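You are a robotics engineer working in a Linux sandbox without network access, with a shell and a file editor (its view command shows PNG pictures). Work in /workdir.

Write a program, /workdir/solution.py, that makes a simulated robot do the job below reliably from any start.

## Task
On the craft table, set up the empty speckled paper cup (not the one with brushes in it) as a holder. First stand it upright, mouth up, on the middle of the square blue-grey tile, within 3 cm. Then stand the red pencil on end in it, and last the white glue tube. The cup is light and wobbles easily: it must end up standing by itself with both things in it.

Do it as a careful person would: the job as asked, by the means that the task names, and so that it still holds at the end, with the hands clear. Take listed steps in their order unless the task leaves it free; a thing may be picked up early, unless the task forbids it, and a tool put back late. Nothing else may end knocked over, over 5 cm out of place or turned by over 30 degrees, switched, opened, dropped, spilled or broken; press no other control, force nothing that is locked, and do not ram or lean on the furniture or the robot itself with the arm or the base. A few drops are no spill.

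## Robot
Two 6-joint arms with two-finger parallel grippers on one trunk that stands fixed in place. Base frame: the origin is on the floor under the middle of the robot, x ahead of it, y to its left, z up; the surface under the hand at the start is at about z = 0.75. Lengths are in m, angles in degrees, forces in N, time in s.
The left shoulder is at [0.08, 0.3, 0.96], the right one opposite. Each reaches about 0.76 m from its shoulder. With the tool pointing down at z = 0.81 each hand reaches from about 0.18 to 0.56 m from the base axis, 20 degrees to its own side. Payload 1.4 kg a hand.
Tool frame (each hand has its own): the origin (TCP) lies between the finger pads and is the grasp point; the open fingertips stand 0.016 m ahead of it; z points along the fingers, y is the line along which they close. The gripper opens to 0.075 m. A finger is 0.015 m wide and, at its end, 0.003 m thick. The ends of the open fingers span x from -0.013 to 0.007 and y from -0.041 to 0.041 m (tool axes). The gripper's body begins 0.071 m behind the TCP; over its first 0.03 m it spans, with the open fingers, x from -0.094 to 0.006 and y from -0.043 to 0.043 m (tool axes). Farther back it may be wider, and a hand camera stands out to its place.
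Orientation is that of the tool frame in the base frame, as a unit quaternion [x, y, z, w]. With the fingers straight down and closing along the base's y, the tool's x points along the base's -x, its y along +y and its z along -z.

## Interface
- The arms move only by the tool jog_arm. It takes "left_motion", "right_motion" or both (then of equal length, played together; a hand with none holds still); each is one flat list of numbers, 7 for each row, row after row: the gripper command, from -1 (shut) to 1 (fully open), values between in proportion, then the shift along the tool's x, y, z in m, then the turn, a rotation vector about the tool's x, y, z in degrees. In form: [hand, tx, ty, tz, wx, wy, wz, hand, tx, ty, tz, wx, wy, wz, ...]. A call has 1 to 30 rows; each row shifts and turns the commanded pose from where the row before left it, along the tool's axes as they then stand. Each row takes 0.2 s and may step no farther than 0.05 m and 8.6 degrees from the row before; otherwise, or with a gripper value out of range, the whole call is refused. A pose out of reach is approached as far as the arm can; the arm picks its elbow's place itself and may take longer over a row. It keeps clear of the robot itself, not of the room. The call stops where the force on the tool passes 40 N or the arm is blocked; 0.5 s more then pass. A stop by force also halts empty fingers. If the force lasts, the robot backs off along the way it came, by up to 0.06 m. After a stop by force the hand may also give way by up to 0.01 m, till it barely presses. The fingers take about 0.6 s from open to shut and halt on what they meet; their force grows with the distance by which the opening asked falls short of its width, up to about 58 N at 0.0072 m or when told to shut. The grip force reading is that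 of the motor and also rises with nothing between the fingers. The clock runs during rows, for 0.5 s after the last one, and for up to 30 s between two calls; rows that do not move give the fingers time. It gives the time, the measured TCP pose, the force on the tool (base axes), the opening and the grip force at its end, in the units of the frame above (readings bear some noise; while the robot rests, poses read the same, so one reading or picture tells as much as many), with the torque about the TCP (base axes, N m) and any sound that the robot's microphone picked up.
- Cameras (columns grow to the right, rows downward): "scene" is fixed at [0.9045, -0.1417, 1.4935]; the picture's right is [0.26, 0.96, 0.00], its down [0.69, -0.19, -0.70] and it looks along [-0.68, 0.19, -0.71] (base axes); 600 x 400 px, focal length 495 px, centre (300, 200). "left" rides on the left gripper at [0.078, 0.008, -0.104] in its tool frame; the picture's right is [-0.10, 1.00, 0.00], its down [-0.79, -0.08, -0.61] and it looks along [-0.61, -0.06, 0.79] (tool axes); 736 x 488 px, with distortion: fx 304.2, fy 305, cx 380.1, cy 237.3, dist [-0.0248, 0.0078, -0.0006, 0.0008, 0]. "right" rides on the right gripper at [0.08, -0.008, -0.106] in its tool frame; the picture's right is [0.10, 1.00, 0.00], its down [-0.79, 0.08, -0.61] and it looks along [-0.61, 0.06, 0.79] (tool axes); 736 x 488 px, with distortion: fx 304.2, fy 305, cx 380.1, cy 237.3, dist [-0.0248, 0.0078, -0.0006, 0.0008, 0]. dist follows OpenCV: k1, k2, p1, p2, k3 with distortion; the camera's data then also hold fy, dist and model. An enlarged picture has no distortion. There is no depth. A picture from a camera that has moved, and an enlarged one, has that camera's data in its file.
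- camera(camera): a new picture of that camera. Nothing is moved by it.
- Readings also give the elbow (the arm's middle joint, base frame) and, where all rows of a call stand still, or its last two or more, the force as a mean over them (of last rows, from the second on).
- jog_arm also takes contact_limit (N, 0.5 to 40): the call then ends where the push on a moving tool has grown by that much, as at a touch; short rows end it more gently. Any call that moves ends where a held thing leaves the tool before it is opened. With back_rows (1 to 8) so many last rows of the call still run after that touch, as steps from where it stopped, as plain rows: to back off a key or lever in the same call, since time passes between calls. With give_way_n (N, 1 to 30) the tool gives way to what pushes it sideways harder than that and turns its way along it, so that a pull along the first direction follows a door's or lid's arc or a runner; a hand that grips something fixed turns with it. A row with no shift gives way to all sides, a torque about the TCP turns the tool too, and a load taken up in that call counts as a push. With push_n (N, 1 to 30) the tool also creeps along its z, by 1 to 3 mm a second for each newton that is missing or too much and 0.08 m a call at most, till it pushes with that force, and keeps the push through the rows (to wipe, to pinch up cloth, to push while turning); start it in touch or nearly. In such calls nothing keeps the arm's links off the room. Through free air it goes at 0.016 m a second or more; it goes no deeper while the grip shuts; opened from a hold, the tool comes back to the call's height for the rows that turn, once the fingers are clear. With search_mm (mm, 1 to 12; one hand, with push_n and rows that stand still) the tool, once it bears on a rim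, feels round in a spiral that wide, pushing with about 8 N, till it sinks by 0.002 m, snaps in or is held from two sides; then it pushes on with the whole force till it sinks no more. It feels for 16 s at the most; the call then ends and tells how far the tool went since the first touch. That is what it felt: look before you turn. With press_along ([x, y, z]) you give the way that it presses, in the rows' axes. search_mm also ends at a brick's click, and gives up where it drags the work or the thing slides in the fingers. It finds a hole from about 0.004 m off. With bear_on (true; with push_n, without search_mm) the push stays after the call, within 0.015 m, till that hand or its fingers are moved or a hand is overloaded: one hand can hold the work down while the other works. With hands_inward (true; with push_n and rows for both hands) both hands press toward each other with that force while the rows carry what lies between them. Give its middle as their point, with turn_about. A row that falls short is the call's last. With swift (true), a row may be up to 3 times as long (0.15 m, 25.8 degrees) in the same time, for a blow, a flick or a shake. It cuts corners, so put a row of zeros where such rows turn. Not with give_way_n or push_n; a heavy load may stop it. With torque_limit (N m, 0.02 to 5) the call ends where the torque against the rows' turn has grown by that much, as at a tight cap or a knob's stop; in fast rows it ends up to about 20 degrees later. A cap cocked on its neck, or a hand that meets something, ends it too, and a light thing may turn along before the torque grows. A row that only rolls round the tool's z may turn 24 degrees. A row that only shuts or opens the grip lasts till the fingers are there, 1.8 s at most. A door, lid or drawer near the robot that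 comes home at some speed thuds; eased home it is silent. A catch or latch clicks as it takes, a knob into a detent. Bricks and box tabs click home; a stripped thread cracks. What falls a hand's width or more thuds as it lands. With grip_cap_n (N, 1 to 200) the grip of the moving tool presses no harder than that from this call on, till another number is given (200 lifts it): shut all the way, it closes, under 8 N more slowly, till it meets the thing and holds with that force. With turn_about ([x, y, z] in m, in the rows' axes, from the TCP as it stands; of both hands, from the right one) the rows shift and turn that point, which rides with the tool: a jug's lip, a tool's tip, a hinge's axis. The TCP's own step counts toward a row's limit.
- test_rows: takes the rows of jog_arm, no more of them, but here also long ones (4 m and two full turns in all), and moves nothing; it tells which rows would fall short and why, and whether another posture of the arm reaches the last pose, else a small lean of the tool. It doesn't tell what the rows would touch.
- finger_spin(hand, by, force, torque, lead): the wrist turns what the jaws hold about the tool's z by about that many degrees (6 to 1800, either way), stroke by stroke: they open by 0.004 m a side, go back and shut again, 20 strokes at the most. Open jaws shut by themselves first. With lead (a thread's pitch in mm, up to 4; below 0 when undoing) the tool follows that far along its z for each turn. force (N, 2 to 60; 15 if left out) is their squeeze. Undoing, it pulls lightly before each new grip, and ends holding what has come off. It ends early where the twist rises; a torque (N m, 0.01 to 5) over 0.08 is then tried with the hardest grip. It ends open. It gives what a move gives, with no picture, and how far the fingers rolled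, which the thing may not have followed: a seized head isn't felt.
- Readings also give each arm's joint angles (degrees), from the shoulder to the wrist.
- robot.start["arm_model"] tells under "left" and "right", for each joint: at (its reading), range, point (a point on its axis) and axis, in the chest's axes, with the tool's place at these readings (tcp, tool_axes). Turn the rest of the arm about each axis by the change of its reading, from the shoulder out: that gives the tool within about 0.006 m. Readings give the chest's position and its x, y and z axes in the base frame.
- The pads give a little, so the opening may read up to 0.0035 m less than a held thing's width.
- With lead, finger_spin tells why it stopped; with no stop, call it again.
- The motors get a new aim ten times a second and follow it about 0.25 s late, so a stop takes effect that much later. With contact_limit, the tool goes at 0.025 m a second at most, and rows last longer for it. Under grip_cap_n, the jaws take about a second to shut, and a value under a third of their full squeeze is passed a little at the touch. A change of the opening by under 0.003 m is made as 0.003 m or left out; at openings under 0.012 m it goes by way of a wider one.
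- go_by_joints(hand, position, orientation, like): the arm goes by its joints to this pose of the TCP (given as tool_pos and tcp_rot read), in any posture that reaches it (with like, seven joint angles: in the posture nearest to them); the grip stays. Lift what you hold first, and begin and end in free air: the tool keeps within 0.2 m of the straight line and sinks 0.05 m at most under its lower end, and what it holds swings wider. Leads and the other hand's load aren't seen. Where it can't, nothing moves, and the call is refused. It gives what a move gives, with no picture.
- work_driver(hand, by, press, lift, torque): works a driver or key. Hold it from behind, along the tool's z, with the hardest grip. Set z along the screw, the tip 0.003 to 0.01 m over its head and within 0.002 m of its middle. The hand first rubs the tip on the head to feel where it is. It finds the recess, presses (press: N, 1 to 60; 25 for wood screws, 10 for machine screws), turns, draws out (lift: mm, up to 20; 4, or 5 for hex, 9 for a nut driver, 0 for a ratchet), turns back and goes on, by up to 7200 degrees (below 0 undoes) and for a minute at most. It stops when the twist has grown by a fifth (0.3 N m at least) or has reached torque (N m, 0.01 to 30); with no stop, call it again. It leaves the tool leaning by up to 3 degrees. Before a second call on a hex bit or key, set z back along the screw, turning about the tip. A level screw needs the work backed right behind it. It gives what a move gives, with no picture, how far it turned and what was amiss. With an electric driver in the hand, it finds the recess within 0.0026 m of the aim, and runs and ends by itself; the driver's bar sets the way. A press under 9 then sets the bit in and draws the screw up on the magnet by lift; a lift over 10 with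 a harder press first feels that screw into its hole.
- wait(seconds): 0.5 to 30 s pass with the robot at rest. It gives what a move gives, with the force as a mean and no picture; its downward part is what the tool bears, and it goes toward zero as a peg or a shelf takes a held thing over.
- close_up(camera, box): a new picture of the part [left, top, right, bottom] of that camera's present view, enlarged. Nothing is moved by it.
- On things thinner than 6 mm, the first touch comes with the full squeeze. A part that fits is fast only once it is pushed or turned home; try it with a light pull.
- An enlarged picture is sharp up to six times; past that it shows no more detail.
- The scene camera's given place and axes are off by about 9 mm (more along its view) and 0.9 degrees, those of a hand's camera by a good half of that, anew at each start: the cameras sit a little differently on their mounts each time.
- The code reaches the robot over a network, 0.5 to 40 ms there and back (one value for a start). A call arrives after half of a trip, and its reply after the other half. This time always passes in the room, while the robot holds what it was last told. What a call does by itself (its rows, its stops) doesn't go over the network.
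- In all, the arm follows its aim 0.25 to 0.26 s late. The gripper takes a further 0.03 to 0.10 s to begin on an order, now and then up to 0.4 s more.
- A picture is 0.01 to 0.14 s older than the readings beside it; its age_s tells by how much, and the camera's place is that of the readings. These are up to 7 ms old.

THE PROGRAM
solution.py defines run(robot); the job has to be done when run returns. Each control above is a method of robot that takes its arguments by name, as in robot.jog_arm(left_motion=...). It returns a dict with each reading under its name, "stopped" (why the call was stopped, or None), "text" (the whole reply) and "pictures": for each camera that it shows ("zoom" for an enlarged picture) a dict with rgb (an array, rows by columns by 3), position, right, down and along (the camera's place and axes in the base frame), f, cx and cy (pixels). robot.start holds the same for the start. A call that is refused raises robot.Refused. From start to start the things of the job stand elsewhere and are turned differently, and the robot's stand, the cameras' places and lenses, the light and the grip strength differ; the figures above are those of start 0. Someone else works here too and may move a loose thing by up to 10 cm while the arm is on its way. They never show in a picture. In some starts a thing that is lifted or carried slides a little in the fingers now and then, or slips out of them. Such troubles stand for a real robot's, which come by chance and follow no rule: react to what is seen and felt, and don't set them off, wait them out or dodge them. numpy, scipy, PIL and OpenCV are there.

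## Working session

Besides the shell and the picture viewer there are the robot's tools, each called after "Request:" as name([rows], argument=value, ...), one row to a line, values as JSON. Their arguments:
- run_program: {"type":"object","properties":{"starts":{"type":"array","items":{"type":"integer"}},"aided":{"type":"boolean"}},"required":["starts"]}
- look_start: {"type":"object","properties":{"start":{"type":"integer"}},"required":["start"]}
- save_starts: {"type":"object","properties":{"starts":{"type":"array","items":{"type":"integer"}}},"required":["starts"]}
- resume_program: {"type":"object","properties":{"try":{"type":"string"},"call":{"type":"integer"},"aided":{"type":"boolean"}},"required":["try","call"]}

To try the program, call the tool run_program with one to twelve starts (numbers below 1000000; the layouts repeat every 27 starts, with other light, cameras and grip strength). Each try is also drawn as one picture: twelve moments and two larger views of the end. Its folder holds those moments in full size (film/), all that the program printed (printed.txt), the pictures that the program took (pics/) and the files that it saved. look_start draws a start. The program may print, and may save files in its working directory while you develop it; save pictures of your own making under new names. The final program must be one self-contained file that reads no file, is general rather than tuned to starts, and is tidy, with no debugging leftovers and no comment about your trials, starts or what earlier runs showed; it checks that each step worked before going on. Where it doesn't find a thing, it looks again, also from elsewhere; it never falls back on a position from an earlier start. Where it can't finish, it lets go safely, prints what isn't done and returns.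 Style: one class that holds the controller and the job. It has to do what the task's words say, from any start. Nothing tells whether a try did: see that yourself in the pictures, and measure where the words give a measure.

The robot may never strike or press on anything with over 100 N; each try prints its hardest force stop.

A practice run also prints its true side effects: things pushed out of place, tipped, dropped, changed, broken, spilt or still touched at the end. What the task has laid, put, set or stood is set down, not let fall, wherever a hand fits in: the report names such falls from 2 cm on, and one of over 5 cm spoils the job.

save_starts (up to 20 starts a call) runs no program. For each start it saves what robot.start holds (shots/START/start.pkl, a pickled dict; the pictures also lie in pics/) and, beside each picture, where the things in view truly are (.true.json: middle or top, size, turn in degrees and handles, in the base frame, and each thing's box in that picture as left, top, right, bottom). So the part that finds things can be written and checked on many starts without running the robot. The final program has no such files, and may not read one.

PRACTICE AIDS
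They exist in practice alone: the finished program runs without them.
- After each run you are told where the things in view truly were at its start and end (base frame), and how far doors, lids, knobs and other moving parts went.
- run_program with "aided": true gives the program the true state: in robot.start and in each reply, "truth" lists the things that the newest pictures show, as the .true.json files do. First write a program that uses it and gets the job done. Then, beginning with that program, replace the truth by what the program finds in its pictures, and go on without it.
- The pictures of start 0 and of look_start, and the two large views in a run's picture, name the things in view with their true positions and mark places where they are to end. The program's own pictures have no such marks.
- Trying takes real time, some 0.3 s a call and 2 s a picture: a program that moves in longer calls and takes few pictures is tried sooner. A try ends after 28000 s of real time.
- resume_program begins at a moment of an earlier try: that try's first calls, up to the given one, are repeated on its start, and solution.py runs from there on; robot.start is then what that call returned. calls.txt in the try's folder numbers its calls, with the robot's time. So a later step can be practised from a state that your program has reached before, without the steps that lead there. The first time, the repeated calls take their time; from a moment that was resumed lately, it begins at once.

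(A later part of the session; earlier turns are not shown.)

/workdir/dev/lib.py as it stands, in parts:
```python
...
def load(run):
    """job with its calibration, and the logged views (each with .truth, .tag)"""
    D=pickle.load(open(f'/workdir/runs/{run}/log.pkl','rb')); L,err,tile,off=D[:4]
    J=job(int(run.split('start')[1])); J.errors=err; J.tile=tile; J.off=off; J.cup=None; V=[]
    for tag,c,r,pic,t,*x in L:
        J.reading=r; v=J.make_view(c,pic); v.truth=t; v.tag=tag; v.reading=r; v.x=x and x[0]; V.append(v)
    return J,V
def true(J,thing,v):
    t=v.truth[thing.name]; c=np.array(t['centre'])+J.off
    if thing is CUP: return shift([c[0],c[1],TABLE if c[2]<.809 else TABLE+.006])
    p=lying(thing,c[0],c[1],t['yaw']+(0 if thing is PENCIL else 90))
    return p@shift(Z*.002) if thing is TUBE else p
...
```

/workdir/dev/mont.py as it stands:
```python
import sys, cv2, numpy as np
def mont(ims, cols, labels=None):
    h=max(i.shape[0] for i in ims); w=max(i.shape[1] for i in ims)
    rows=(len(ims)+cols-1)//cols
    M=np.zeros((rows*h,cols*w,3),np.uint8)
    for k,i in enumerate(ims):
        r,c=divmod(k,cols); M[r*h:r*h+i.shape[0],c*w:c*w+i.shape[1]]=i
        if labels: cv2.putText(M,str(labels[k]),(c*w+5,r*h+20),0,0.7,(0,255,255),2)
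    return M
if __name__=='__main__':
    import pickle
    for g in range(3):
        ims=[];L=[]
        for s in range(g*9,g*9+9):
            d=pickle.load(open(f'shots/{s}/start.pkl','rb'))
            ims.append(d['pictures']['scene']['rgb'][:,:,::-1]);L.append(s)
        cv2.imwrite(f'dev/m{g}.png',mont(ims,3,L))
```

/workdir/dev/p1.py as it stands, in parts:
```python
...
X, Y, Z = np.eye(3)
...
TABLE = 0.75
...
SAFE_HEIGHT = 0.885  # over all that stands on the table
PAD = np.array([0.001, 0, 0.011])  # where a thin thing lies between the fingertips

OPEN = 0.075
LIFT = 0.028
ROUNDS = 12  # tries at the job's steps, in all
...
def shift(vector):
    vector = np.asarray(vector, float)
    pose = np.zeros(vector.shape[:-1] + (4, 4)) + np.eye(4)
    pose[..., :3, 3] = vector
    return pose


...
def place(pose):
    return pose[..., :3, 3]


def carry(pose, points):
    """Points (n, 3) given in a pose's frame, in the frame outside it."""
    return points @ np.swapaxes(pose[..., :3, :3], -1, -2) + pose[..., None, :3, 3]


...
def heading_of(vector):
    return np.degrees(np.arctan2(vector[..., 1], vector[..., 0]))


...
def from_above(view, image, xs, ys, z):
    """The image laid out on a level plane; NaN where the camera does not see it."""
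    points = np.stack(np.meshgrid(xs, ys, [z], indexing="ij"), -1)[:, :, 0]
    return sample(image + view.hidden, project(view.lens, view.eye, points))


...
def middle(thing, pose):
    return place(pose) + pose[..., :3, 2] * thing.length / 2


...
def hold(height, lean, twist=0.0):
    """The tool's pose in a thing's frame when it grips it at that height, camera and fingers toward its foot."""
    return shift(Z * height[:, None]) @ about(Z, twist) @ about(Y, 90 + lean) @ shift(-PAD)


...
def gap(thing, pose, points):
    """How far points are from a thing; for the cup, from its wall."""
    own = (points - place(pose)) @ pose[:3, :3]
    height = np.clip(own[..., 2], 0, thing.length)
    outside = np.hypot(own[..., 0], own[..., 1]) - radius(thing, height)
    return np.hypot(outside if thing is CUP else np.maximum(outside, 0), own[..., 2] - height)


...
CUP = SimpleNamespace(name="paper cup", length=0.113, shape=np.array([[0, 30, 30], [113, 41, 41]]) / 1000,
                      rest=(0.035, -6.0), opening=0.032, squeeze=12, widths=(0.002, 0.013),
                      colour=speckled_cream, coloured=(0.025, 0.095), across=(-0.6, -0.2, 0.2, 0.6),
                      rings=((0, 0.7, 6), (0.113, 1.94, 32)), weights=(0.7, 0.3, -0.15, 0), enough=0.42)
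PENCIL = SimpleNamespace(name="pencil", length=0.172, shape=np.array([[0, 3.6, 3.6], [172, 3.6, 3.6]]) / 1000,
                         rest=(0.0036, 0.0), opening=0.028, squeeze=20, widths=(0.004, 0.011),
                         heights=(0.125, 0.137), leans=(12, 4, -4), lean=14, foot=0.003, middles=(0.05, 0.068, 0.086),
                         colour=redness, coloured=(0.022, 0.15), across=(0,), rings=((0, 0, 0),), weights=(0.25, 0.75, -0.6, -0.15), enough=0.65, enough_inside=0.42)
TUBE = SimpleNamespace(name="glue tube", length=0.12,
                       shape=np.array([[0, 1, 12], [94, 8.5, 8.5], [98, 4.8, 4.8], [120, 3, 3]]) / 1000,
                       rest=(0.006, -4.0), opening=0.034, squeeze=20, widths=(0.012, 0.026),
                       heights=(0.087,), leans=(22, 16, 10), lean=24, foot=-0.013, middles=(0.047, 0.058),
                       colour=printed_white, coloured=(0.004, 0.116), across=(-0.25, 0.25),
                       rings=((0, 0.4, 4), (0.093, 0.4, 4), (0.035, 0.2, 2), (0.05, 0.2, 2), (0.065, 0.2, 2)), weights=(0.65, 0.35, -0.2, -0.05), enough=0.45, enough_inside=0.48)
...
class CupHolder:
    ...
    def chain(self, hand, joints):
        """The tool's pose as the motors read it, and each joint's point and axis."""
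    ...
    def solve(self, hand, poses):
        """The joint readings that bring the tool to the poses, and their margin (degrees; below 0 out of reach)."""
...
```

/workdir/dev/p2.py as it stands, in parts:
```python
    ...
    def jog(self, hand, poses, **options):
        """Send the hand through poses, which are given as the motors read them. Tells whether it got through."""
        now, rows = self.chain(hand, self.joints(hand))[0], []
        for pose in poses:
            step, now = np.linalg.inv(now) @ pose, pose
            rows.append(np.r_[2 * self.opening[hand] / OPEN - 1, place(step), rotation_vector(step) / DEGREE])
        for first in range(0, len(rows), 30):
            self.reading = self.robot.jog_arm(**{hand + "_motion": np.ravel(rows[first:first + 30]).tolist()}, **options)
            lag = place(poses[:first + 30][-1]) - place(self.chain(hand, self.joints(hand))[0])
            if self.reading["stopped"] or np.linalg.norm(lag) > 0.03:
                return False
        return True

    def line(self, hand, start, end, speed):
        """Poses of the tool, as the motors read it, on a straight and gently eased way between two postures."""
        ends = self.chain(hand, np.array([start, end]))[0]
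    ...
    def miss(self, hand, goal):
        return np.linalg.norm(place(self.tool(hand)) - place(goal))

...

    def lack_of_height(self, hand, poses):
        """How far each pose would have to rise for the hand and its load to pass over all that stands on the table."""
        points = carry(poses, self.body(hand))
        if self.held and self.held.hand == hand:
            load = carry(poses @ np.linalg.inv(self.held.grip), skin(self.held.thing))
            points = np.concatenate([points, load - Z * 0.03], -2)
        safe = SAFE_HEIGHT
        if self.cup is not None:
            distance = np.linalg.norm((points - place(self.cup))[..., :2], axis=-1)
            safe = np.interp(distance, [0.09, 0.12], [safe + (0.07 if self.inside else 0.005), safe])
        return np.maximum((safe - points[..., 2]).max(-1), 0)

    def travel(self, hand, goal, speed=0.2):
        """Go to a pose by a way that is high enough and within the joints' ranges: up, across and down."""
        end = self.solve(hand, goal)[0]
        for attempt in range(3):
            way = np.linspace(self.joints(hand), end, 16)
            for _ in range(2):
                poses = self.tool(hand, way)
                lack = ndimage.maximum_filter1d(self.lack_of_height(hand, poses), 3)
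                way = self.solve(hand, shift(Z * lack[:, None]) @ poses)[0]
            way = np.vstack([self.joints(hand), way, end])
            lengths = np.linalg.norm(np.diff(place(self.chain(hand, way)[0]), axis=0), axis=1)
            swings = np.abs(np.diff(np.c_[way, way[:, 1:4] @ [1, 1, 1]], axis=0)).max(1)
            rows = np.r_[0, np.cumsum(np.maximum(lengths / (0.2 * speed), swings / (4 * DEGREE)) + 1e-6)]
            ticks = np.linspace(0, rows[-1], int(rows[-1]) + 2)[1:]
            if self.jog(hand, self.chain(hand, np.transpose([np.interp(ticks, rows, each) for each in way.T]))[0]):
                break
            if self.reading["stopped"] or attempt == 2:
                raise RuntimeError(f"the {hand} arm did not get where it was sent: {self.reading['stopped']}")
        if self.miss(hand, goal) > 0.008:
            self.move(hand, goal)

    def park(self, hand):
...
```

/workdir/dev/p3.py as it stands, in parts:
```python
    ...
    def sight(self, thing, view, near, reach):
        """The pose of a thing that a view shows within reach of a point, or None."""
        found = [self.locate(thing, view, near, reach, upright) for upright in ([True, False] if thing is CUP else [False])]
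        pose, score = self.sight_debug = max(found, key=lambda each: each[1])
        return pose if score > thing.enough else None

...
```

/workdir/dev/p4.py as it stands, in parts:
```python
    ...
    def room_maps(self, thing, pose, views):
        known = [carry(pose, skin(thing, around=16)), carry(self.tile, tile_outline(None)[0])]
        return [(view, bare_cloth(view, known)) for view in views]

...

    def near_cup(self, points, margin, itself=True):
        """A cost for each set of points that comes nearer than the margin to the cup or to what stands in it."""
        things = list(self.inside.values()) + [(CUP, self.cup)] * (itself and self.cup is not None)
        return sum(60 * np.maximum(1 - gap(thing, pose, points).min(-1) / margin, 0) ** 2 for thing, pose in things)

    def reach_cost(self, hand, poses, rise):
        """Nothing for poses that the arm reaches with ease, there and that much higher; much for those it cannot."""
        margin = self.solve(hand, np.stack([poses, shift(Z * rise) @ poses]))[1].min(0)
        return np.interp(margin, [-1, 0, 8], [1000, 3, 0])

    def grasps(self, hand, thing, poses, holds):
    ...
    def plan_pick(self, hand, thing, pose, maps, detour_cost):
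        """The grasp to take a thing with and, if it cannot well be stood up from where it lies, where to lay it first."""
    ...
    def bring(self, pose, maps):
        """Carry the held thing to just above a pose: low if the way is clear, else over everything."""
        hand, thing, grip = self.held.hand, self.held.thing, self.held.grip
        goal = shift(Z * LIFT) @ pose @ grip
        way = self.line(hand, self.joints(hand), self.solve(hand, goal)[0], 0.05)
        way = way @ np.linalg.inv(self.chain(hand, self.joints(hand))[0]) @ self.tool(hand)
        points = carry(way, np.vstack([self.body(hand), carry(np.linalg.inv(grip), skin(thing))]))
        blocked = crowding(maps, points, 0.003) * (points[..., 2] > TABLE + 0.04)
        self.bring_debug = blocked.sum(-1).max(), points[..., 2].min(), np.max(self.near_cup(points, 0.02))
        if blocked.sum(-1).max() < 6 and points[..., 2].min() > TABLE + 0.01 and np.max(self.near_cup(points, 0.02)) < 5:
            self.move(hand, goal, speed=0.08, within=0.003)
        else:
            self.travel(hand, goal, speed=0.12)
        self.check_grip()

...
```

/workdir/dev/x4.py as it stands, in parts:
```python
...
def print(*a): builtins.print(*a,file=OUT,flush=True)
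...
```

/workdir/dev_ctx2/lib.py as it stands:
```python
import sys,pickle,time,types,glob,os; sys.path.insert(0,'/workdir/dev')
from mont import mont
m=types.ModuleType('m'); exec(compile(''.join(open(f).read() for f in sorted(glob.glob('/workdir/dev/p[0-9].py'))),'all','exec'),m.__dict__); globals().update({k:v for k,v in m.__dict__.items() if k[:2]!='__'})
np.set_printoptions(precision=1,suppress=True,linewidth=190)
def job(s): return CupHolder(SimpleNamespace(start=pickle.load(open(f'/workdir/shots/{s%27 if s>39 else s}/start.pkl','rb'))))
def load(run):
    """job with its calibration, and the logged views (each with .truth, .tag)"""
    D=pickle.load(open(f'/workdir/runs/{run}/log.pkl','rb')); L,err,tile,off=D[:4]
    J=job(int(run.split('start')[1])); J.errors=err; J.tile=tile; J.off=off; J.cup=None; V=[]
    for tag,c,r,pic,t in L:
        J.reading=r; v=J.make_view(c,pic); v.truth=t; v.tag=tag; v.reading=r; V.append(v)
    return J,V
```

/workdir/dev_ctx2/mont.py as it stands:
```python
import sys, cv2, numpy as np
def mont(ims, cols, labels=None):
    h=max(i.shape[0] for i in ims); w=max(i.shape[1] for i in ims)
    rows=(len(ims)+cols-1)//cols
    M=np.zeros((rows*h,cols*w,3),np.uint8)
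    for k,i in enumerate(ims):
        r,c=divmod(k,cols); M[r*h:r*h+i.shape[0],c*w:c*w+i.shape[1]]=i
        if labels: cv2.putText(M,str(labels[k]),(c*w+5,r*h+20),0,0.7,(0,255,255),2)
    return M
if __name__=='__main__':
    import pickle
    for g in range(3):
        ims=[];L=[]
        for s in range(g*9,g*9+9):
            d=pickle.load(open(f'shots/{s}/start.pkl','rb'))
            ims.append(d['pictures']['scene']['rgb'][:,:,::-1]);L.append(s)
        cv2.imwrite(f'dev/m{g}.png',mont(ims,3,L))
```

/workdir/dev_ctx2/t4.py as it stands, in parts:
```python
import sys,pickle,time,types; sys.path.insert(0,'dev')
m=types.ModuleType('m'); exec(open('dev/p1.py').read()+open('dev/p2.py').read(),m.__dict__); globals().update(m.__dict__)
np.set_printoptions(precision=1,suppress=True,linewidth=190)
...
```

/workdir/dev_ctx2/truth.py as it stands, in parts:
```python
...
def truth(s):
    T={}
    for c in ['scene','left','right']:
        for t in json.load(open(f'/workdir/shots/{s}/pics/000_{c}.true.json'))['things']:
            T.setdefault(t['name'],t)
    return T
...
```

View /workdir/dev/m0.png

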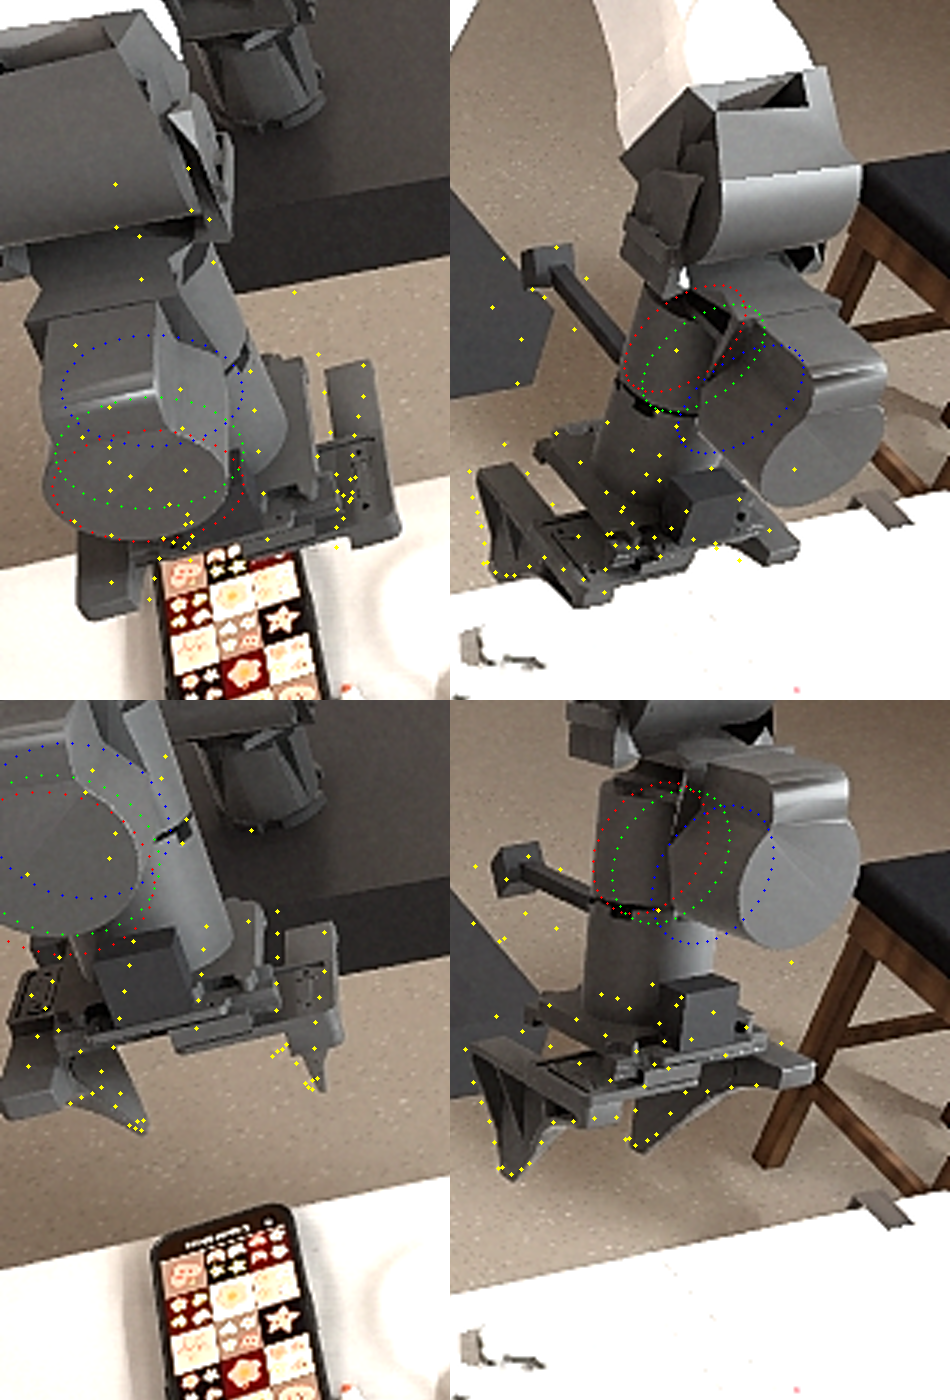

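```bash
cd /workdir; python - <<'E'
import re
def sub(f,a,b,n=1):
    s=open(f).read(); assert s.count(a)>=1,(f,a); assert n==0 or s.count(a)==n,(f,a,s.count(a)); open(f,'w').write(s.replace(a,b))
sub('dev/p1.py','''OPEN = 0.075
''','''WRIST_RADIUS = 0.045

OPEN = 0.075
''')
sub('dev/p1.py','''between the fingertips

WRIST''','''between the fingertips
WRIST''')
sub('dev/p2.py','''    def lack_of_height(''','''    def wrist(self, hand, joints):
        """The middles of balls that cover the wrist, the motor that juts out from it, and the forearm."""
        pose, points, axes = self.chain(hand, joints)
        column = carry(pose, np.array([[-0.045, 0, -0.125], [-0.045, 0, -0.166]]))
        motor = column[..., 1:, :] + axes[..., 4:5, :] * np.sign(self.arms[hand].axes[4, 0]) * 0.06
        forearm = points[..., 3:4, :] + (points[..., 2:3, :] - points[..., 3:4, :]) * [[0], [0.2], [0.4]]
        return np.concatenate([column, motor, (motor + forearm[..., :1, :]) / 2, forearm], -2)

    def lack_of_height(''')
sub('dev/p2.py','''                return False
            if self.miss(hand, goal) < within:
                break
        return True
''','''                raise RuntimeError(f"the {hand} arm did not get where it was sent: {self.reading['stopped']}")
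            if self.miss(hand, goal) < within:
                break
''')
sub('dev/p4.py','''    def near_cup(self, points, margin, itself=True):
        """A cost for each set of points that comes nearer than the margin to the cup or to what stands in it."""
        things = list(self.inside.values()) + [(CUP, self.cup)] * (itself and self.cup is not None)
        return sum(60 * np.maximum(1 - gap(thing, pose, points).min(-1) / margin, 0) ** 2 for thing, pose in things)
''','''    def near_cup(self, points, margin, itself=True, size=0.0):
        """A cost for each set of points, or balls of that size, nearer than the margin to the cup or what is in it."""
        things = list(self.inside.values()) + [(CUP, self.cup)] * (itself and self.cup is not None)
        gaps = [gap(thing, pose, points).min(-1) - size for thing, pose in things]
        return sum((60 * np.maximum(1 - each / margin, 0) ** 2 for each in gaps), np.zeros(points.shape[:-2]))
''')
sub('dev/p4.py','''        """Nothing for poses that the arm reaches with ease, there and that much higher; much for those it cannot."""
        margin = self.solve(hand, np.stack([poses, shift(Z * rise) @ poses]))[1].min(0)
        return np.interp(margin, [-1, 0, 8], [1000, 3, 0])
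''','''        """Nothing for poses that the arm reaches with ease and with its wrist clear of the cup, also that much higher."""
        joints, margin = self.solve(hand, np.stack([poses, shift(Z * rise) @ poses]))
        crowded = self.near_cup(self.wrist(hand, joints), 0.03, size=WRIST_RADIUS).max(0)
        return np.interp(margin.min(0), [-1, 0, 8], [1000, 3, 0]) + 3 * crowded
''')
sub('dev/p4.py','''        if blocked.sum(-1).max() < 6 and points[..., 2].min() > TABLE + 0.01 and np.max(self.near_cup(points, 0.02)) < 5:''',
'''        crowded = self.near_cup(points, 0.02) + self.reach_cost(hand, way, 0)
        if blocked.sum(-1).max() < 6 and points[..., 2].min() > TABLE + 0.01 and crowded.max() < 8:''')
E
cat > dev/t14.py <<'E'
from lib import *
import sys
for run,i in (('012_start1',33),('012_start25',38),('012_start7',None),('012_start19',None)):
    J,V=load(run)
    if i is None: i=[k for k,v in enumerate(V) if v.tag=='find glue tube'][1]
    v=V[i]; J.cup=v.x['cup']; J.inside={'pencil':(PENCIL,v.x['inside']['pencil'])}; J.reading=v.reading
    pose=J.sight(TUBE,v,np.array(v.truth['glue tube']['centre']),.05); maps=J.room_maps(TUBE,pose,V[i-1:i+1])
    print(run,'tile',place(J.tile)*1e3,'tube',middle(TUBE,pose)*1e3,heading_of(pose[:3,2]).round(),'pen top',carry(J.inside['pencil'][1],Z[None]*.172)*1e3)
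    for d in (3,1000):
        t=time.time(); p=J.plan_pick('right',TUBE,pose,maps,d)
        print(' ',round(p.cost,1),(place(p.hold)*1e3).round(),(p.hold[:3,2]*100).round(),*(((middle(TUBE,p.spot)*1e3).round(),heading_of(p.spot[:3,2]).round()) if p.spot is not None else ()),round(time.time()-t,1))
E
cd dev; python t14.py
```

```text
012_start1 tile [422.4  -0.1 756. ] tube [ 442.4 -149.4  756. ] 3.0 pen top [[465.  -29.9 928.4]]
  16.4 [-11.   2.  48.] [ 98. -17.   0.] [ 382. -189.  756.] 43.0 1.1
  22.7 [-11.  -1.  90.] [ 98.  12. -17.] 0.0
012_start25 tile [351.4  41.5 756. ] tube [ 391.2 -148.6  756. ] 4.0 pen top [[392.2   9.9 928.2]]
  17.2 [-11.   0.  45.] [97.  0. 26.] [ 331. -169.  756.] 54.0 1.2
  22.2 [-11.   1.  90.] [ 98. -12. -17.] 0.0
012_start7 tile [430.2 -44.6 756. ] tube [ 495.  -200.8  756. ] 3.0 pen top [[475.8 -84.3 929.2]]
  57.2 [-11.   0.  48.] [100.   0.   0.] [ 535. -141.  756.] -87.0 1.1
  1022.1 [-10.   0.  92.] [ 93.   0. -37.] 1.1
012_start19 tile [474.8   1.7 756. ] tube [ 495.3 -148.9  756. ] 2.0 pen top [[518.  -34.6 927.3]]
  19.3 [-11.   0.  45.] [97.  0. 26.] [ 435. -129.  756.] -18.0 1.1
  23.4 [-11.  -1.  90.] [ 98.  12. -17.] 0.0
```

```bash
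cd /workdir; grep -A12 "found glu" runs/012_start7/out.txt | head -20; grep -A12 "found glu" runs/012_start19/out.txt | head -20
python - <<'E'
import json,glob
for s in range(27):
    T={}
    for f in glob.glob(f'shots/{s}/*.true.json')+glob.glob(f'shots/{s}/pics/*.true.json'):
        d=json.load(open(f))
        d=d if isinstance(d,list) else d.get('things',d)
        for t in d: T[t['name']]=t
    g=lambda n,k='centre':[round(x*1e3) for x in T[n].get(k,T[n].get('top'))[:2]] if n in T else None
    print(s,'tile',g('work tile','top'),'cup',g('paper cup'),'tube',g('glue tube'),'pen',g('pencil'))
E
```

```text
33 found glu 0.54 [ 493 -202  756] [-1 -4  0]
 plan r 36.2 [-11.   0.  45.] [97.  0. 26.] [ 453. -202.  756.] 53.0
 again glu 0.64 [-5.  1.  0.]
 took 0.0201 [-6 -1  2]
 bring [  5.3 776.6   0. ]
36 found glu 0.55 [ 455 -204  756] [-5 -5  0]
 plan r 11.2 [-10.   0.  91.] [ 96.   0. -28.]
 again glu 0.64 [1. 6. 0.]
 took 0.0163 [-4  1  2]
  40 grip 0.52 [-0. -0.  1. -0.  0.  0. -2.] [-1 -1  2]
 again pap 0.46 [ 0. -2.  0.]
 entry [-15.  -6.   8.  -5.  52.  -1.] 1.5 glu [442 -40 814] y-67 t23
43 found pap 0.68 [435 -47 812] [-1  0  0]
  44 in pen 0.73 [ 2 -3  1] glu 0.64 [0 0 6] cup [ 6. -3. -0.]
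Done: the cup stands on the tile with the pencil and the glue tube in it.
pap [433 -46 812] y-105 t0 pen [456 -61 845] y-39 t73 glu [442 -40 814] y-67 t23
31 found glu 0.55 [ 495 -149  756] [ 0 -4  0]
 plan r 18.0 [-11.   0.  45.] [97.  0. 26.] [ 415. -209.  756.] 62.0
 again glu 0.62 [2. 1. 0.]
 took 0.0197 [ 0 -4  3]
 bring [  2.4 776.    0. ]
34 found glu 0.62 [ 414 -208  756] [-2 -3  0]
 plan r 6.2 [-10.   0.  91.] [ 96.   0. -28.]
 again glu 0.73 [-5.  0.  0.]
 took 0.0163 [-9  0  3]
  38 grip 0.44 [-0. -3.  2. -0. -1.  1. -2.] [-2  1  5]
 again pap 0.49 [3. 0. 0.]
 entry [-17.  -2.  10. -15.  52.  -1.] 3.1 glu [475   2 811] y-74 t29
41 found pap 0.64 [476   0 812] [0 1 0]
  42 in pen 0.80 [2 1 2] glu 0.66 [0 2 6] cup [ 1. -2. -0.]
Done: the cup stands on the tile with the pencil and the glue tube in it.
pap [471  -3 812] y-103 t0 pen [489 -21 844] y-31 t72 glu [475   2 811] y-74 t29
0 tile [305, 85] cup [552, 18] tube [391, -147] pen [509, 137]
1 tile [420, 0] cup [602, 18] tube [441, -147] pen [391, 195]
2 tile [354, -24] cup [602, 18] tube [441, -147] pen [382, 124]
3 tile [351, -2] cup [602, 18] tube [441, -147] pen [543, 159]
4 tile [370, 50] cup [552, 68] tube [391, -97] pen [481, 293]
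5 tile [362, -14] cup [602, 18] tube [441, -147] pen [555, 244]
6 tile [318, 23] cup [552, 68] tube [391, -97] pen [430, 171]
7 tile [427, -44] cup [652, -32] tube [491, -197] pen [433, 150]
8 tile [381, 9] cup [602, 18] tube [441, -147] pen [540, 170]
9 tile [370, 42] cup [602, 18] tube [441, -147] pen [570, 206]
10 tile [370, 27] cup [602, -32] tube [441, -197] pen [533, 128]
11 tile [382, 8] cup [602, 18] tube [441, -147] pen [549, 186]
12 tile [420, 0] cup [602, 18] tube [441, -147] pen [461, 178]
13 tile [414, -4] cup [602, -32] tube [441, -197] pen [451, 127]
14 tile [375, 43] cup [602, 68] tube [441, -97] pen [377, 214]
15 tile [427, 14] cup [652, 18] tube [491, -147] pen [539, 144]
16 tile [359, -50] cup [602, -32] tube [441, -197] pen [509, 197]
17 tile [420, 0] cup [602, 18] tube [441, -147] pen [328, 176]
18 tile [347, 13] cup [552, 18] tube [391, -147] pen [522, 230]
19 tile [470, 0] cup [652, 18] tube [491, -147] pen [559, 249]
20 tile [408, 58] cup [602, 68] tube [441, -97] pen [471, 214]
21 tile [429, 43] cup [652, 18] tube [491, -147] pen [498, 182]
22 tile [426, -15] cup [652, -32] tube [491, -197] pen [616, 147]
23 tile [420, -50] cup [602, -32] tube [441, -197] pen [524, 173]
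24 tile [401, -50] cup [602, -32] tube [441, -197] pen [443, 155]
25 tile [351, 40] cup [552, 18] tube [391, -147] pen [332, 189]
26 tile [316, 46] cup [552, 68] tube [391, -97] pen [497, 238]
```

```bash
cd /workdir; cat > dev/t15.py <<'E'
from lib import *
import sys
ims=[]
for run in ('012_start1','012_start7'):
    J,V=load(run)
    i=[k for k,v in enumerate(V) if v.tag=='find glue tube'][1]
    row=[]
    for v in V[i-1:i+1]:
        xs=np.arange(.75,.25,-.001); ys=np.arange(.05,-.4,-.001)
        im=np.nan_to_num(np.dstack([from_above(v,v.rgb[...,c].astype(np.float32),xs,ys,TABLE) for c in (2,1,0)])*1.3).clip(0,255).astype(np.uint8).copy()
        for x in np.arange(.3,.75,.1): cv2.putText(im,f'{x:.1f}',(0,int((.75-x)*1e3)),0,.4,(0,255,0))
        for y in np.arange(0,-.4,-.1): cv2.putText(im,f'|{y:.1f}',(int((.05-y)*1e3),495),0,.4,(0,255,0))
        row.append(im)
    ims.append(np.hstack(row))
cv2.imwrite('m0.png',np.vstack(ims))
E
cd dev; python t15.py
```

```text
(no output)
```

View /workdir/dev/m0.png

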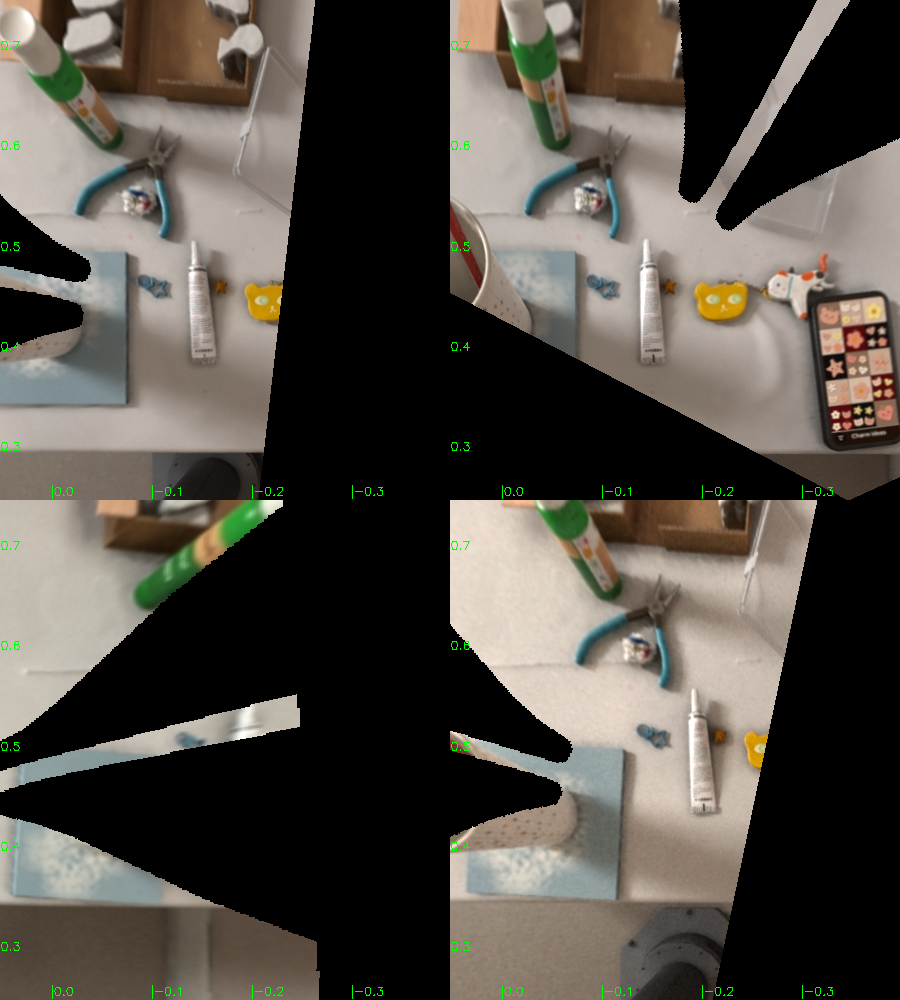

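```bash
cd /workdir; cat dev/p[0-9].py dev/x4.py > solution.py; python -c "import ast;ast.parse(open('solution.py').read())"
```

```text
(no output)
```

Request:
run_program(starts=[1,2,6,7,25], aided=true)

```text
start 1: the program ran to its end; ended at 382 s after 166 calls; force stops 0; side effects: none; picture: runs/013_start1/film.png
truly, at the start (base frame, m): paper cup middle [0.602, 0.018, 0.806], turned -90.0 degrees; work tile top [0.42, 0.0, 0.756], turned -90.0 degrees; pencil middle [0.391, 0.195, 0.754], turned -174.0 degrees; glue tube middle [0.441, -0.147, 0.756], turned -86.0 degrees; mobile phone middle [0.377, -0.349, 0.755], turned -83.0 degrees; clay cat charm middle [0.46, -0.29, 0.757], turned -90.0 degrees; unpainted heart middle [0.434, 0.3, 0.754], turned -80.0 degrees; unpainted bear middle [0.371, 0.26, 0.754], turned -75.0 degrees; unpainted bear middle [0.351, 0.33, 0.754], turned -110.0 degrees; yellow swivel ring middle [0.455, -0.267, 0.752], turned to -0.0 degrees (shut -100.0, open 100.0); phone side button middle [0.412, -0.384, 0.755], slid to -0.0 (shut 0.0, open 0.001); unpainted heart middle [0.449, 0.366, 0.754], turned -125.0 degrees; bear key charm middle [0.446, -0.217, 0.754], turned -90.0 degrees; acrylic clay roller middle [0.41, 0.443, 0.762], turned -87.0 degrees; clay star bead middle [0.462, -0.166, 0.754], turned -91.0 degrees; case snap tab middle [0.57, -0.202, 0.817], turned to -0.0 degrees (shut 0.0, open 25.0)
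truly, at the end (base frame, m): paper cup middle [0.424, 0.0, 0.812], turned -95.0 degrees; work tile top [0.42, 0.0, 0.756], turned -90.0 degrees; pencil middle [0.444, -0.018, 0.845], turned 142.0 degrees; glue tube middle [0.432, 0.013, 0.815], turned -60.0 degrees; mobile phone middle [0.377, -0.349, 0.755], turned -83.0 degrees; unpainted bear middle [0.351, 0.33, 0.754], turned -110.0 degrees; unpainted bear middle [0.371, 0.26, 0.754], turned -75.0 degrees; clay cat charm middle [0.46, -0.29, 0.757], turned -90.0 degrees; unpainted heart middle [0.434, 0.3, 0.754], turned -80.0 degrees; phone side button middle [0.412, -0.384, 0.755], slid to -0.0 (shut 0.0, open 0.001); yellow swivel ring middle [0.455, -0.267, 0.752], turned to -0.0 degrees (shut -100.0, open 100.0); bear key charm middle [0.446, -0.217, 0.754], turned -90.0 degrees; unpainted heart middle [0.449, 0.366, 0.754], turned -125.0 degrees; acrylic clay roller middle [0.41, 0.443, 0.762], turned -87.0 degrees; clay star bead middle [0.462, -0.166, 0.754], turned -91.0 degrees; case snap tab middle [0.57, -0.202, 0.817], turned to -0.0 degrees (shut 0.0, open 25.0)
truly, parts that move: yellow swivel ring turns from -100 (shut) to 100 (open) degrees: -0 at the start, -0 to -0 on the way, -0 at the end; phone side button slides from 0 (shut) to 1 (open) mm: -0 at the start, -0 to -0 on the way, -0 at the end; case snap tab turns from 0 (shut) to 25 (open) degrees: -0 at the start, -0 to -0 on the way, -0 at the end; blue clasp gate turns from 0 (shut) to 28 (open) degrees: -0 at the start, -0 to -0 on the way, -0 at the end; blue swivel ring turns from 0 (shut) to 360 (open) degrees: -0 at the start, -0 to -0 on the way, -0 at the end; case lid turns from 0 (shut) to 136 (open) degrees: 136.2 at the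 start, 136.2 to 136.2 on the way, 136.2 at the end; pliers handle turns from 0 (shut) to 34 (open) degrees: -0 at the start, -0 to -0 on the way, -0 at the end; box flap turns from 178 (shut) to 0 (open) degrees: -0 at the start, -0 to -0 on the way, -0 at the end

start 2: the program ran to its end; ended at 459 s after 185 calls; force stops 0; side effects: none; picture: runs/013_start2/film.png
truly, at the start (base frame, m): paper cup middle [0.602, 0.018, 0.806], turned -90.0 degrees; work tile top [0.354, -0.024, 0.756], turned 174.0 degrees; pencil middle [0.382, 0.124, 0.754], turned 31.0 degrees; glue tube middle [0.441, -0.147, 0.756], turned -86.0 degrees; unpainted heart middle [0.434, 0.3, 0.754], turned -80.0 degrees; mobile phone middle [0.377, -0.349, 0.755], turned -83.0 degrees; unpainted bear middle [0.371, 0.26, 0.754], turned -75.0 degrees; clay cat charm middle [0.46, -0.29, 0.757], turned -90.0 degrees; unpainted bear middle [0.351, 0.33, 0.754], turned -110.0 degrees; yellow swivel ring middle [0.455, -0.267, 0.752], turned to -0.0 degrees (shut -100.0, open 100.0); phone side button middle [0.412, -0.384, 0.755], slid to -0.0 (shut 0.0, open 0.001); unpainted heart middle [0.449, 0.366, 0.754], turned -125.0 degrees; bear key charm middle [0.446, -0.217, 0.754], turned -90.0 degrees; acrylic clay roller middle [0.41, 0.443, 0.762], turned -87.0 degrees; clay star bead middle [0.462, -0.166, 0.754], turned -91.0 degrees; case snap tab middle [0.57, -0.202, 0.817], turned to -0.0 degrees (shut 0.0, open 25.0)
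truly, at the end (base frame, m): paper cup middle [0.355, -0.024, 0.812], turned -105.0 degrees; work tile top [0.354, -0.024, 0.756], turned 174.0 degrees; pencil middle [0.371, -0.046, 0.845], turned -48.0 degrees; glue tube middle [0.358, -0.023, 0.811], turned -82.0 degrees; unpainted bear middle [0.371, 0.26, 0.754], turned -75.0 degrees; unpainted bear middle [0.351, 0.33, 0.754], turned -110.0 degrees; mobile phone middle [0.377, -0.349, 0.755], turned -83.0 degrees; unpainted heart middle [0.434, 0.3, 0.754], turned -80.0 degrees; clay cat charm middle [0.46, -0.29, 0.757], turned -90.0 degrees; yellow swivel ring middle [0.455, -0.267, 0.752], turned to -0.0 degrees (shut -100.0, open 100.0); phone side button middle [0.412, -0.384, 0.755], slid to -0.0 (shut 0.0, open 0.001); unpainted heart middle [0.449, 0.366, 0.754], turned -125.0 degrees; bear key charm middle [0.446, -0.217, 0.754], turned -90.0 degrees; acrylic clay roller middle [0.41, 0.443, 0.762], turned -87.0 degrees; clay star bead middle [0.462, -0.166, 0.754], turned -91.0 degrees; case snap tab middle [0.57, -0.202, 0.817], turned to -0.0 degrees (shut 0.0, open 25.0)
truly, parts that move: yellow swivel ring turns from -100 (shut) to 100 (open) degrees: -0 at the start, -0 to -0 on the way, -0 at the end; phone side button slides from 0 (shut) to 1 (open) mm: -0 at the start, -0 to -0 on the way, -0 at the end; case snap tab turns from 0 (shut) to 25 (open) degrees: -0 at the start, -0 to -0 on the way, -0 at the end; blue clasp gate turns from 0 (shut) to 28 (open) degrees: -0 at the start, -0 to -0 on the way, -0 at the end; blue swivel ring turns from 0 (shut) to 360 (open) degrees: -0 at the start, -0 to -0 on the way, -0 at the end; chain link turns from -100 (shut) to 100 (open) degrees: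 -0.1 at the start, -0.1 to -0 on the way, -0.1 at the end; chain link turns from -100 (shut) to 100 (open) degrees: -0 at the start, -0 to -0 on the way, -0 at the end; chain link turns from -100 (shut) to 100 (open) degrees: -0.1 at the start, -0.1 to -0.1 on the way, -0.1 at the end

start 6: the program ran to its end; ended at 377 s after 147 calls; force stops 0; side effects: none; picture: runs/013_start6/film.png
truly, at the start (base frame, m): paper cup middle [0.552, 0.068, 0.806], turned -90.0 degrees; work tile top [0.318, 0.023, 0.756], turned -95.0 degrees; pencil middle [0.43, 0.171, 0.754], turned -25.0 degrees; glue tube middle [0.391, -0.097, 0.756], turned -86.0 degrees; phone side button middle [0.362, -0.334, 0.755], slid to -0.0 (shut 0.0, open 0.001); clay cat charm middle [0.41, -0.24, 0.757], turned -90.0 degrees; unpainted heart middle [0.384, 0.35, 0.754], turned -80.0 degrees; mobile phone middle [0.327, -0.299, 0.755], turned -83.0 degrees; unpainted bear middle [0.321, 0.31, 0.754], turned -75.0 degrees; yellow swivel ring middle [0.405, -0.217, 0.752], turned to -0.0 degrees (shut -100.0, open 100.0); unpainted heart middle [0.399, 0.416, 0.754], turned -125.0 degrees; unpainted bear middle [0.301, 0.38, 0.754], turned -110.0 degrees; findings case middle [0.516, -0.239, 0.758], turned -15.0 degrees; bear key charm middle [0.396, -0.167, 0.754], turned -90.0 degrees; jump ring middle [0.523, -0.259, 0.752], turned -30.0 degrees; jump ring middle [0.528, -0.242, 0.752], turned -90.0 degrees
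truly, at the end (base frame, m): paper cup middle [0.317, 0.024, 0.812], turned -113.0 degrees; work tile top [0.318, 0.023, 0.756], turned -95.0 degrees; pencil middle [0.334, 0.0, 0.846], turned -75.0 degrees; glue tube middle [0.325, 0.028, 0.813], turned -42.0 degrees; unpainted heart middle [0.384, 0.35, 0.754], turned -80.0 degrees; unpainted bear middle [0.321, 0.31, 0.754], turned -75.0 degrees; phone side button middle [0.362, -0.334, 0.755], slid to -0.0 (shut 0.0, open 0.001); clay cat charm middle [0.41, -0.24, 0.757], turned -90.0 degrees; mobile phone middle [0.327, -0.299, 0.755], turned -83.0 degrees; yellow swivel ring middle [0.405, -0.217, 0.752], turned to -0.0 degrees (shut -100.0, open 100.0); unpainted bear middle [0.301, 0.38, 0.754], turned -110.0 degrees; unpainted heart middle [0.399, 0.416, 0.754], turned -125.0 degrees; bear key charm middle [0.396, -0.167, 0.754], turned -90.0 degrees; case snap tab middle [0.52, -0.152, 0.817], turned to -0.0 degrees (shut 0.0, open 25.0); findings case middle [0.516, -0.239, 0.758], turned -15.0 degrees; jump ring middle [0.523, -0.259, 0.752], turned -30.0 degrees
truly, parts that move: phone side button slides from 0 (shut) to 1 (open) mm: -0 at the start, -0 to -0 on the way, -0 at the end; yellow swivel ring turns from -100 (shut) to 100 (open) degrees: -0 at the start, -0 to -0 on the way, -0 at the end; blue clasp gate turns from 0 (shut) to 28 (open) degrees: -0 at the start, -0 to -0 on the way, -0 at the end; blue swivel ring turns from 0 (shut) to 360 (open) degrees: -0 at the start, -0 to -0 on the way, -0 at the end; pliers handle turns from 0 (shut) to 34 (open) degrees: -0 at the start, -0 to -0 on the way, -0 at the end; case snap tab turns from 0 (shut) to 25 (open) degrees: -0 at the start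, -0 to -0 on the way, -0 at the end; case lid turns from 0 (shut) to 136 (open) degrees: 136.2 at the start, 136.2 to 136.2 on the way, 136.2 at the end; box flap turns from 178 (shut) to 0 (open) degrees: -0 at the start, -0 to -0 on the way, -0 at the end

start 7: the program ran to its end; ended at 388 s after 166 calls; force stops 0; side effects: none; picture: runs/013_start7/film.png
truly, at the start (base frame, m): paper cup middle [0.652, -0.032, 0.806], turned -90.0 degrees; work tile top [0.427, -0.044, 0.756], turned 87.0 degrees; pencil middle [0.433, 0.15, 0.754], turned 2.0 degrees; glue tube middle [0.491, -0.197, 0.756], turned -86.0 degrees; unpainted bear middle [0.401, 0.28, 0.754], turned -110.0 degrees; unpainted bear middle [0.421, 0.21, 0.754], turned -75.0 degrees; mobile phone middle [0.427, -0.399, 0.755], turned -83.0 degrees; unpainted heart middle [0.484, 0.25, 0.754], turned -80.0 degrees; bear key charm middle [0.496, -0.267, 0.754], turned -90.0 degrees; acrylic clay roller middle [0.46, 0.393, 0.762], turned -87.0 degrees; unpainted heart middle [0.499, 0.316, 0.754], turned -125.0 degrees; yellow swivel ring middle [0.505, -0.317, 0.752], turned to -0.0 degrees (shut -100.0, open 100.0); clay cat charm middle [0.51, -0.34, 0.757], turned -90.0 degrees; clay star bead middle [0.512, -0.216, 0.754], turned -91.0 degrees; glue cap middle [0.542, -0.194, 0.759], turned -86.0 degrees; star key clasp middle [0.511, -0.152, 0.752], turned -90.0 degrees
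truly, at the end (base frame, m): paper cup middle [0.432, -0.046, 0.812], turned -102.0 degrees; work tile top [0.427, -0.044, 0.756], turned 87.0 degrees; pencil middle [0.454, -0.063, 0.846], turned -40.0 degrees; glue tube middle [0.44, -0.037, 0.814], turned -60.0 degrees; unpainted bear middle [0.401, 0.28, 0.754], turned -110.0 degrees; unpainted bear middle [0.421, 0.21, 0.754], turned -75.0 degrees; mobile phone middle [0.427, -0.399, 0.755], turned -83.0 degrees; acrylic clay roller middle [0.46, 0.393, 0.762], turned -87.0 degrees; unpainted heart middle [0.484, 0.25, 0.754], turned -80.0 degrees; bear key charm middle [0.496, -0.267, 0.754], turned -90.0 degrees; unpainted heart middle [0.499, 0.316, 0.754], turned -125.0 degrees; yellow swivel ring middle [0.505, -0.317, 0.752], turned to -0.0 degrees (shut -100.0, open 100.0); clay cat charm middle [0.51, -0.34, 0.757], turned -90.0 degrees; clay star bead middle [0.512, -0.216, 0.754], turned -91.0 degrees; star key clasp middle [0.511, -0.152, 0.752], turned -90.0 degrees; case snap tab middle [0.62, -0.252, 0.817], turned to -0.0 degrees (shut 0.0, open 25.0)
truly, parts that move: yellow swivel ring turns from -100 (shut) to 100 (open) degrees: -0 at the start, -0 to -0 on the way, -0 at the end; blue swivel ring turns from 0 (shut) to 360 (open) degrees: -0 at the start, -0 to -0 on the way, -0 at the end; blue clasp gate turns from 0 (shut) to 28 (open) degrees: -0 at the start, -0 to -0 on the way, -0 at the end; pliers handle turns from 0 (shut) to 34 (open) degrees: -0 at the start, -0 to -0 on the way, -0 at the end; chain link turns from -100 (shut) to 100 (open) degrees: -0 at the start, -0 to -0 on the way, -0 at the end; chain link turns from -100 (shut) to 100 (open) degrees: -0.1 at the start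, -0.1 to -0.1 on the way, -0.1 at the end; case snap tab turns from 0 (shut) to 25 (open) degrees: -0 at the start, -0 to -0 on the way, -0 at the end; box flap turns from 178 (shut) to 0 (open) degrees: -0 at the start, -0 to -0 on the way, -0 at the end

start 25: the program ran to its end; ended at 395 s after 171 calls; force stops 0; side effects: none; picture: runs/013_start25/film.png
truly, at the start (base frame, m): paper cup middle [0.552, 0.018, 0.806], turned -90.0 degrees; work tile top [0.351, 0.04, 0.756], turned -113.0 degrees; pencil middle [0.332, 0.189, 0.754], turned 180.0 degrees; glue tube middle [0.391, -0.147, 0.756], turned -86.0 degrees; clay cat charm middle [0.41, -0.29, 0.757], turned -90.0 degrees; unpainted heart middle [0.384, 0.3, 0.754], turned -80.0 degrees; yellow swivel ring middle [0.405, -0.267, 0.752], turned to -0.0 degrees (shut -100.0, open 100.0); unpainted heart middle [0.399, 0.366, 0.754], turned -125.0 degrees; mobile phone middle [0.327, -0.349, 0.755], turned -83.0 degrees; bear key charm middle [0.396, -0.217, 0.754], turned -90.0 degrees; phone side button middle [0.362, -0.384, 0.755], slid to -0.0 (shut 0.0, open 0.001); unpainted bear middle [0.321, 0.26, 0.754], turned -75.0 degrees; unpainted bear middle [0.301, 0.33, 0.754], turned -110.0 degrees; case snap tab middle [0.52, -0.202, 0.817], turned to -0.0 degrees (shut 0.0, open 25.0); findings case middle [0.516, -0.289, 0.758], turned -15.0 degrees; jump ring middle [0.523, -0.309, 0.752], turned -30.0 degrees
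truly, at the end (base frame, m): paper cup middle [0.353, 0.04, 0.812], turned -96.0 degrees; pencil middle [0.371, 0.018, 0.846], turned 122.0 degrees; glue tube middle [0.361, 0.051, 0.814], turned -53.0 degrees; clay cat charm middle [0.41, -0.29, 0.757], turned -90.0 degrees; unpainted heart middle [0.384, 0.3, 0.754], turned -80.0 degrees; yellow swivel ring middle [0.405, -0.267, 0.752], turned to -0.0 degrees (shut -100.0, open 100.0); mobile phone middle [0.327, -0.349, 0.755], turned -83.0 degrees; unpainted heart middle [0.399, 0.366, 0.754], turned -125.0 degrees; unpainted bear middle [0.321, 0.26, 0.754], turned -75.0 degrees; phone side button middle [0.362, -0.384, 0.755], slid to -0.0 (shut 0.0, open 0.001); bear key charm middle [0.396, -0.217, 0.754], turned -90.0 degrees; unpainted bear middle [0.301, 0.33, 0.754], turned -110.0 degrees; case snap tab middle [0.52, -0.202, 0.817], turned to -0.0 degrees (shut 0.0, open 25.0); acrylic clay roller middle [0.36, 0.443, 0.762], turned -87.0 degrees; case lid middle [0.533, -0.226, 0.786], turned to 136.2 degrees (shut 0.0, open 136.0); findings case middle [0.516, -0.289, 0.758], turned -15.0 degrees
truly, parts that move: yellow swivel ring turns from -100 (shut) to 100 (open) degrees: -0 at the start, -0 to -0 on the way, -0 at the end; phone side button slides from 0 (shut) to 1 (open) mm: -0 at the start, -0 to -0 on the way, -0 at the end; case snap tab turns from 0 (shut) to 25 (open) degrees: -0 at the start, -0 to -0 on the way, -0 at the end; blue clasp gate turns from 0 (shut) to 28 (open) degrees: -0 at the start, -0 to -0 on the way, -0 at the end; blue swivel ring turns from 0 (shut) to 360 (open) degrees: -0 at the start, -0 to -0 on the way, -0 at the end; case lid turns from 0 (shut) to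 136 (open) degrees: 136.2 at the start, 136.2 to 136.2 on the way, 136.2 at the end; chain link turns from -100 (shut) to 100 (open) degrees: 0.1 at the start, 0.1 to 0.1 on the way, 0.1 at the end; chain link turns from -100 (shut) to 100 (open) degrees: -0.1 at the start, -0.1 to -0.1 on the way, -0.1 at the end
```

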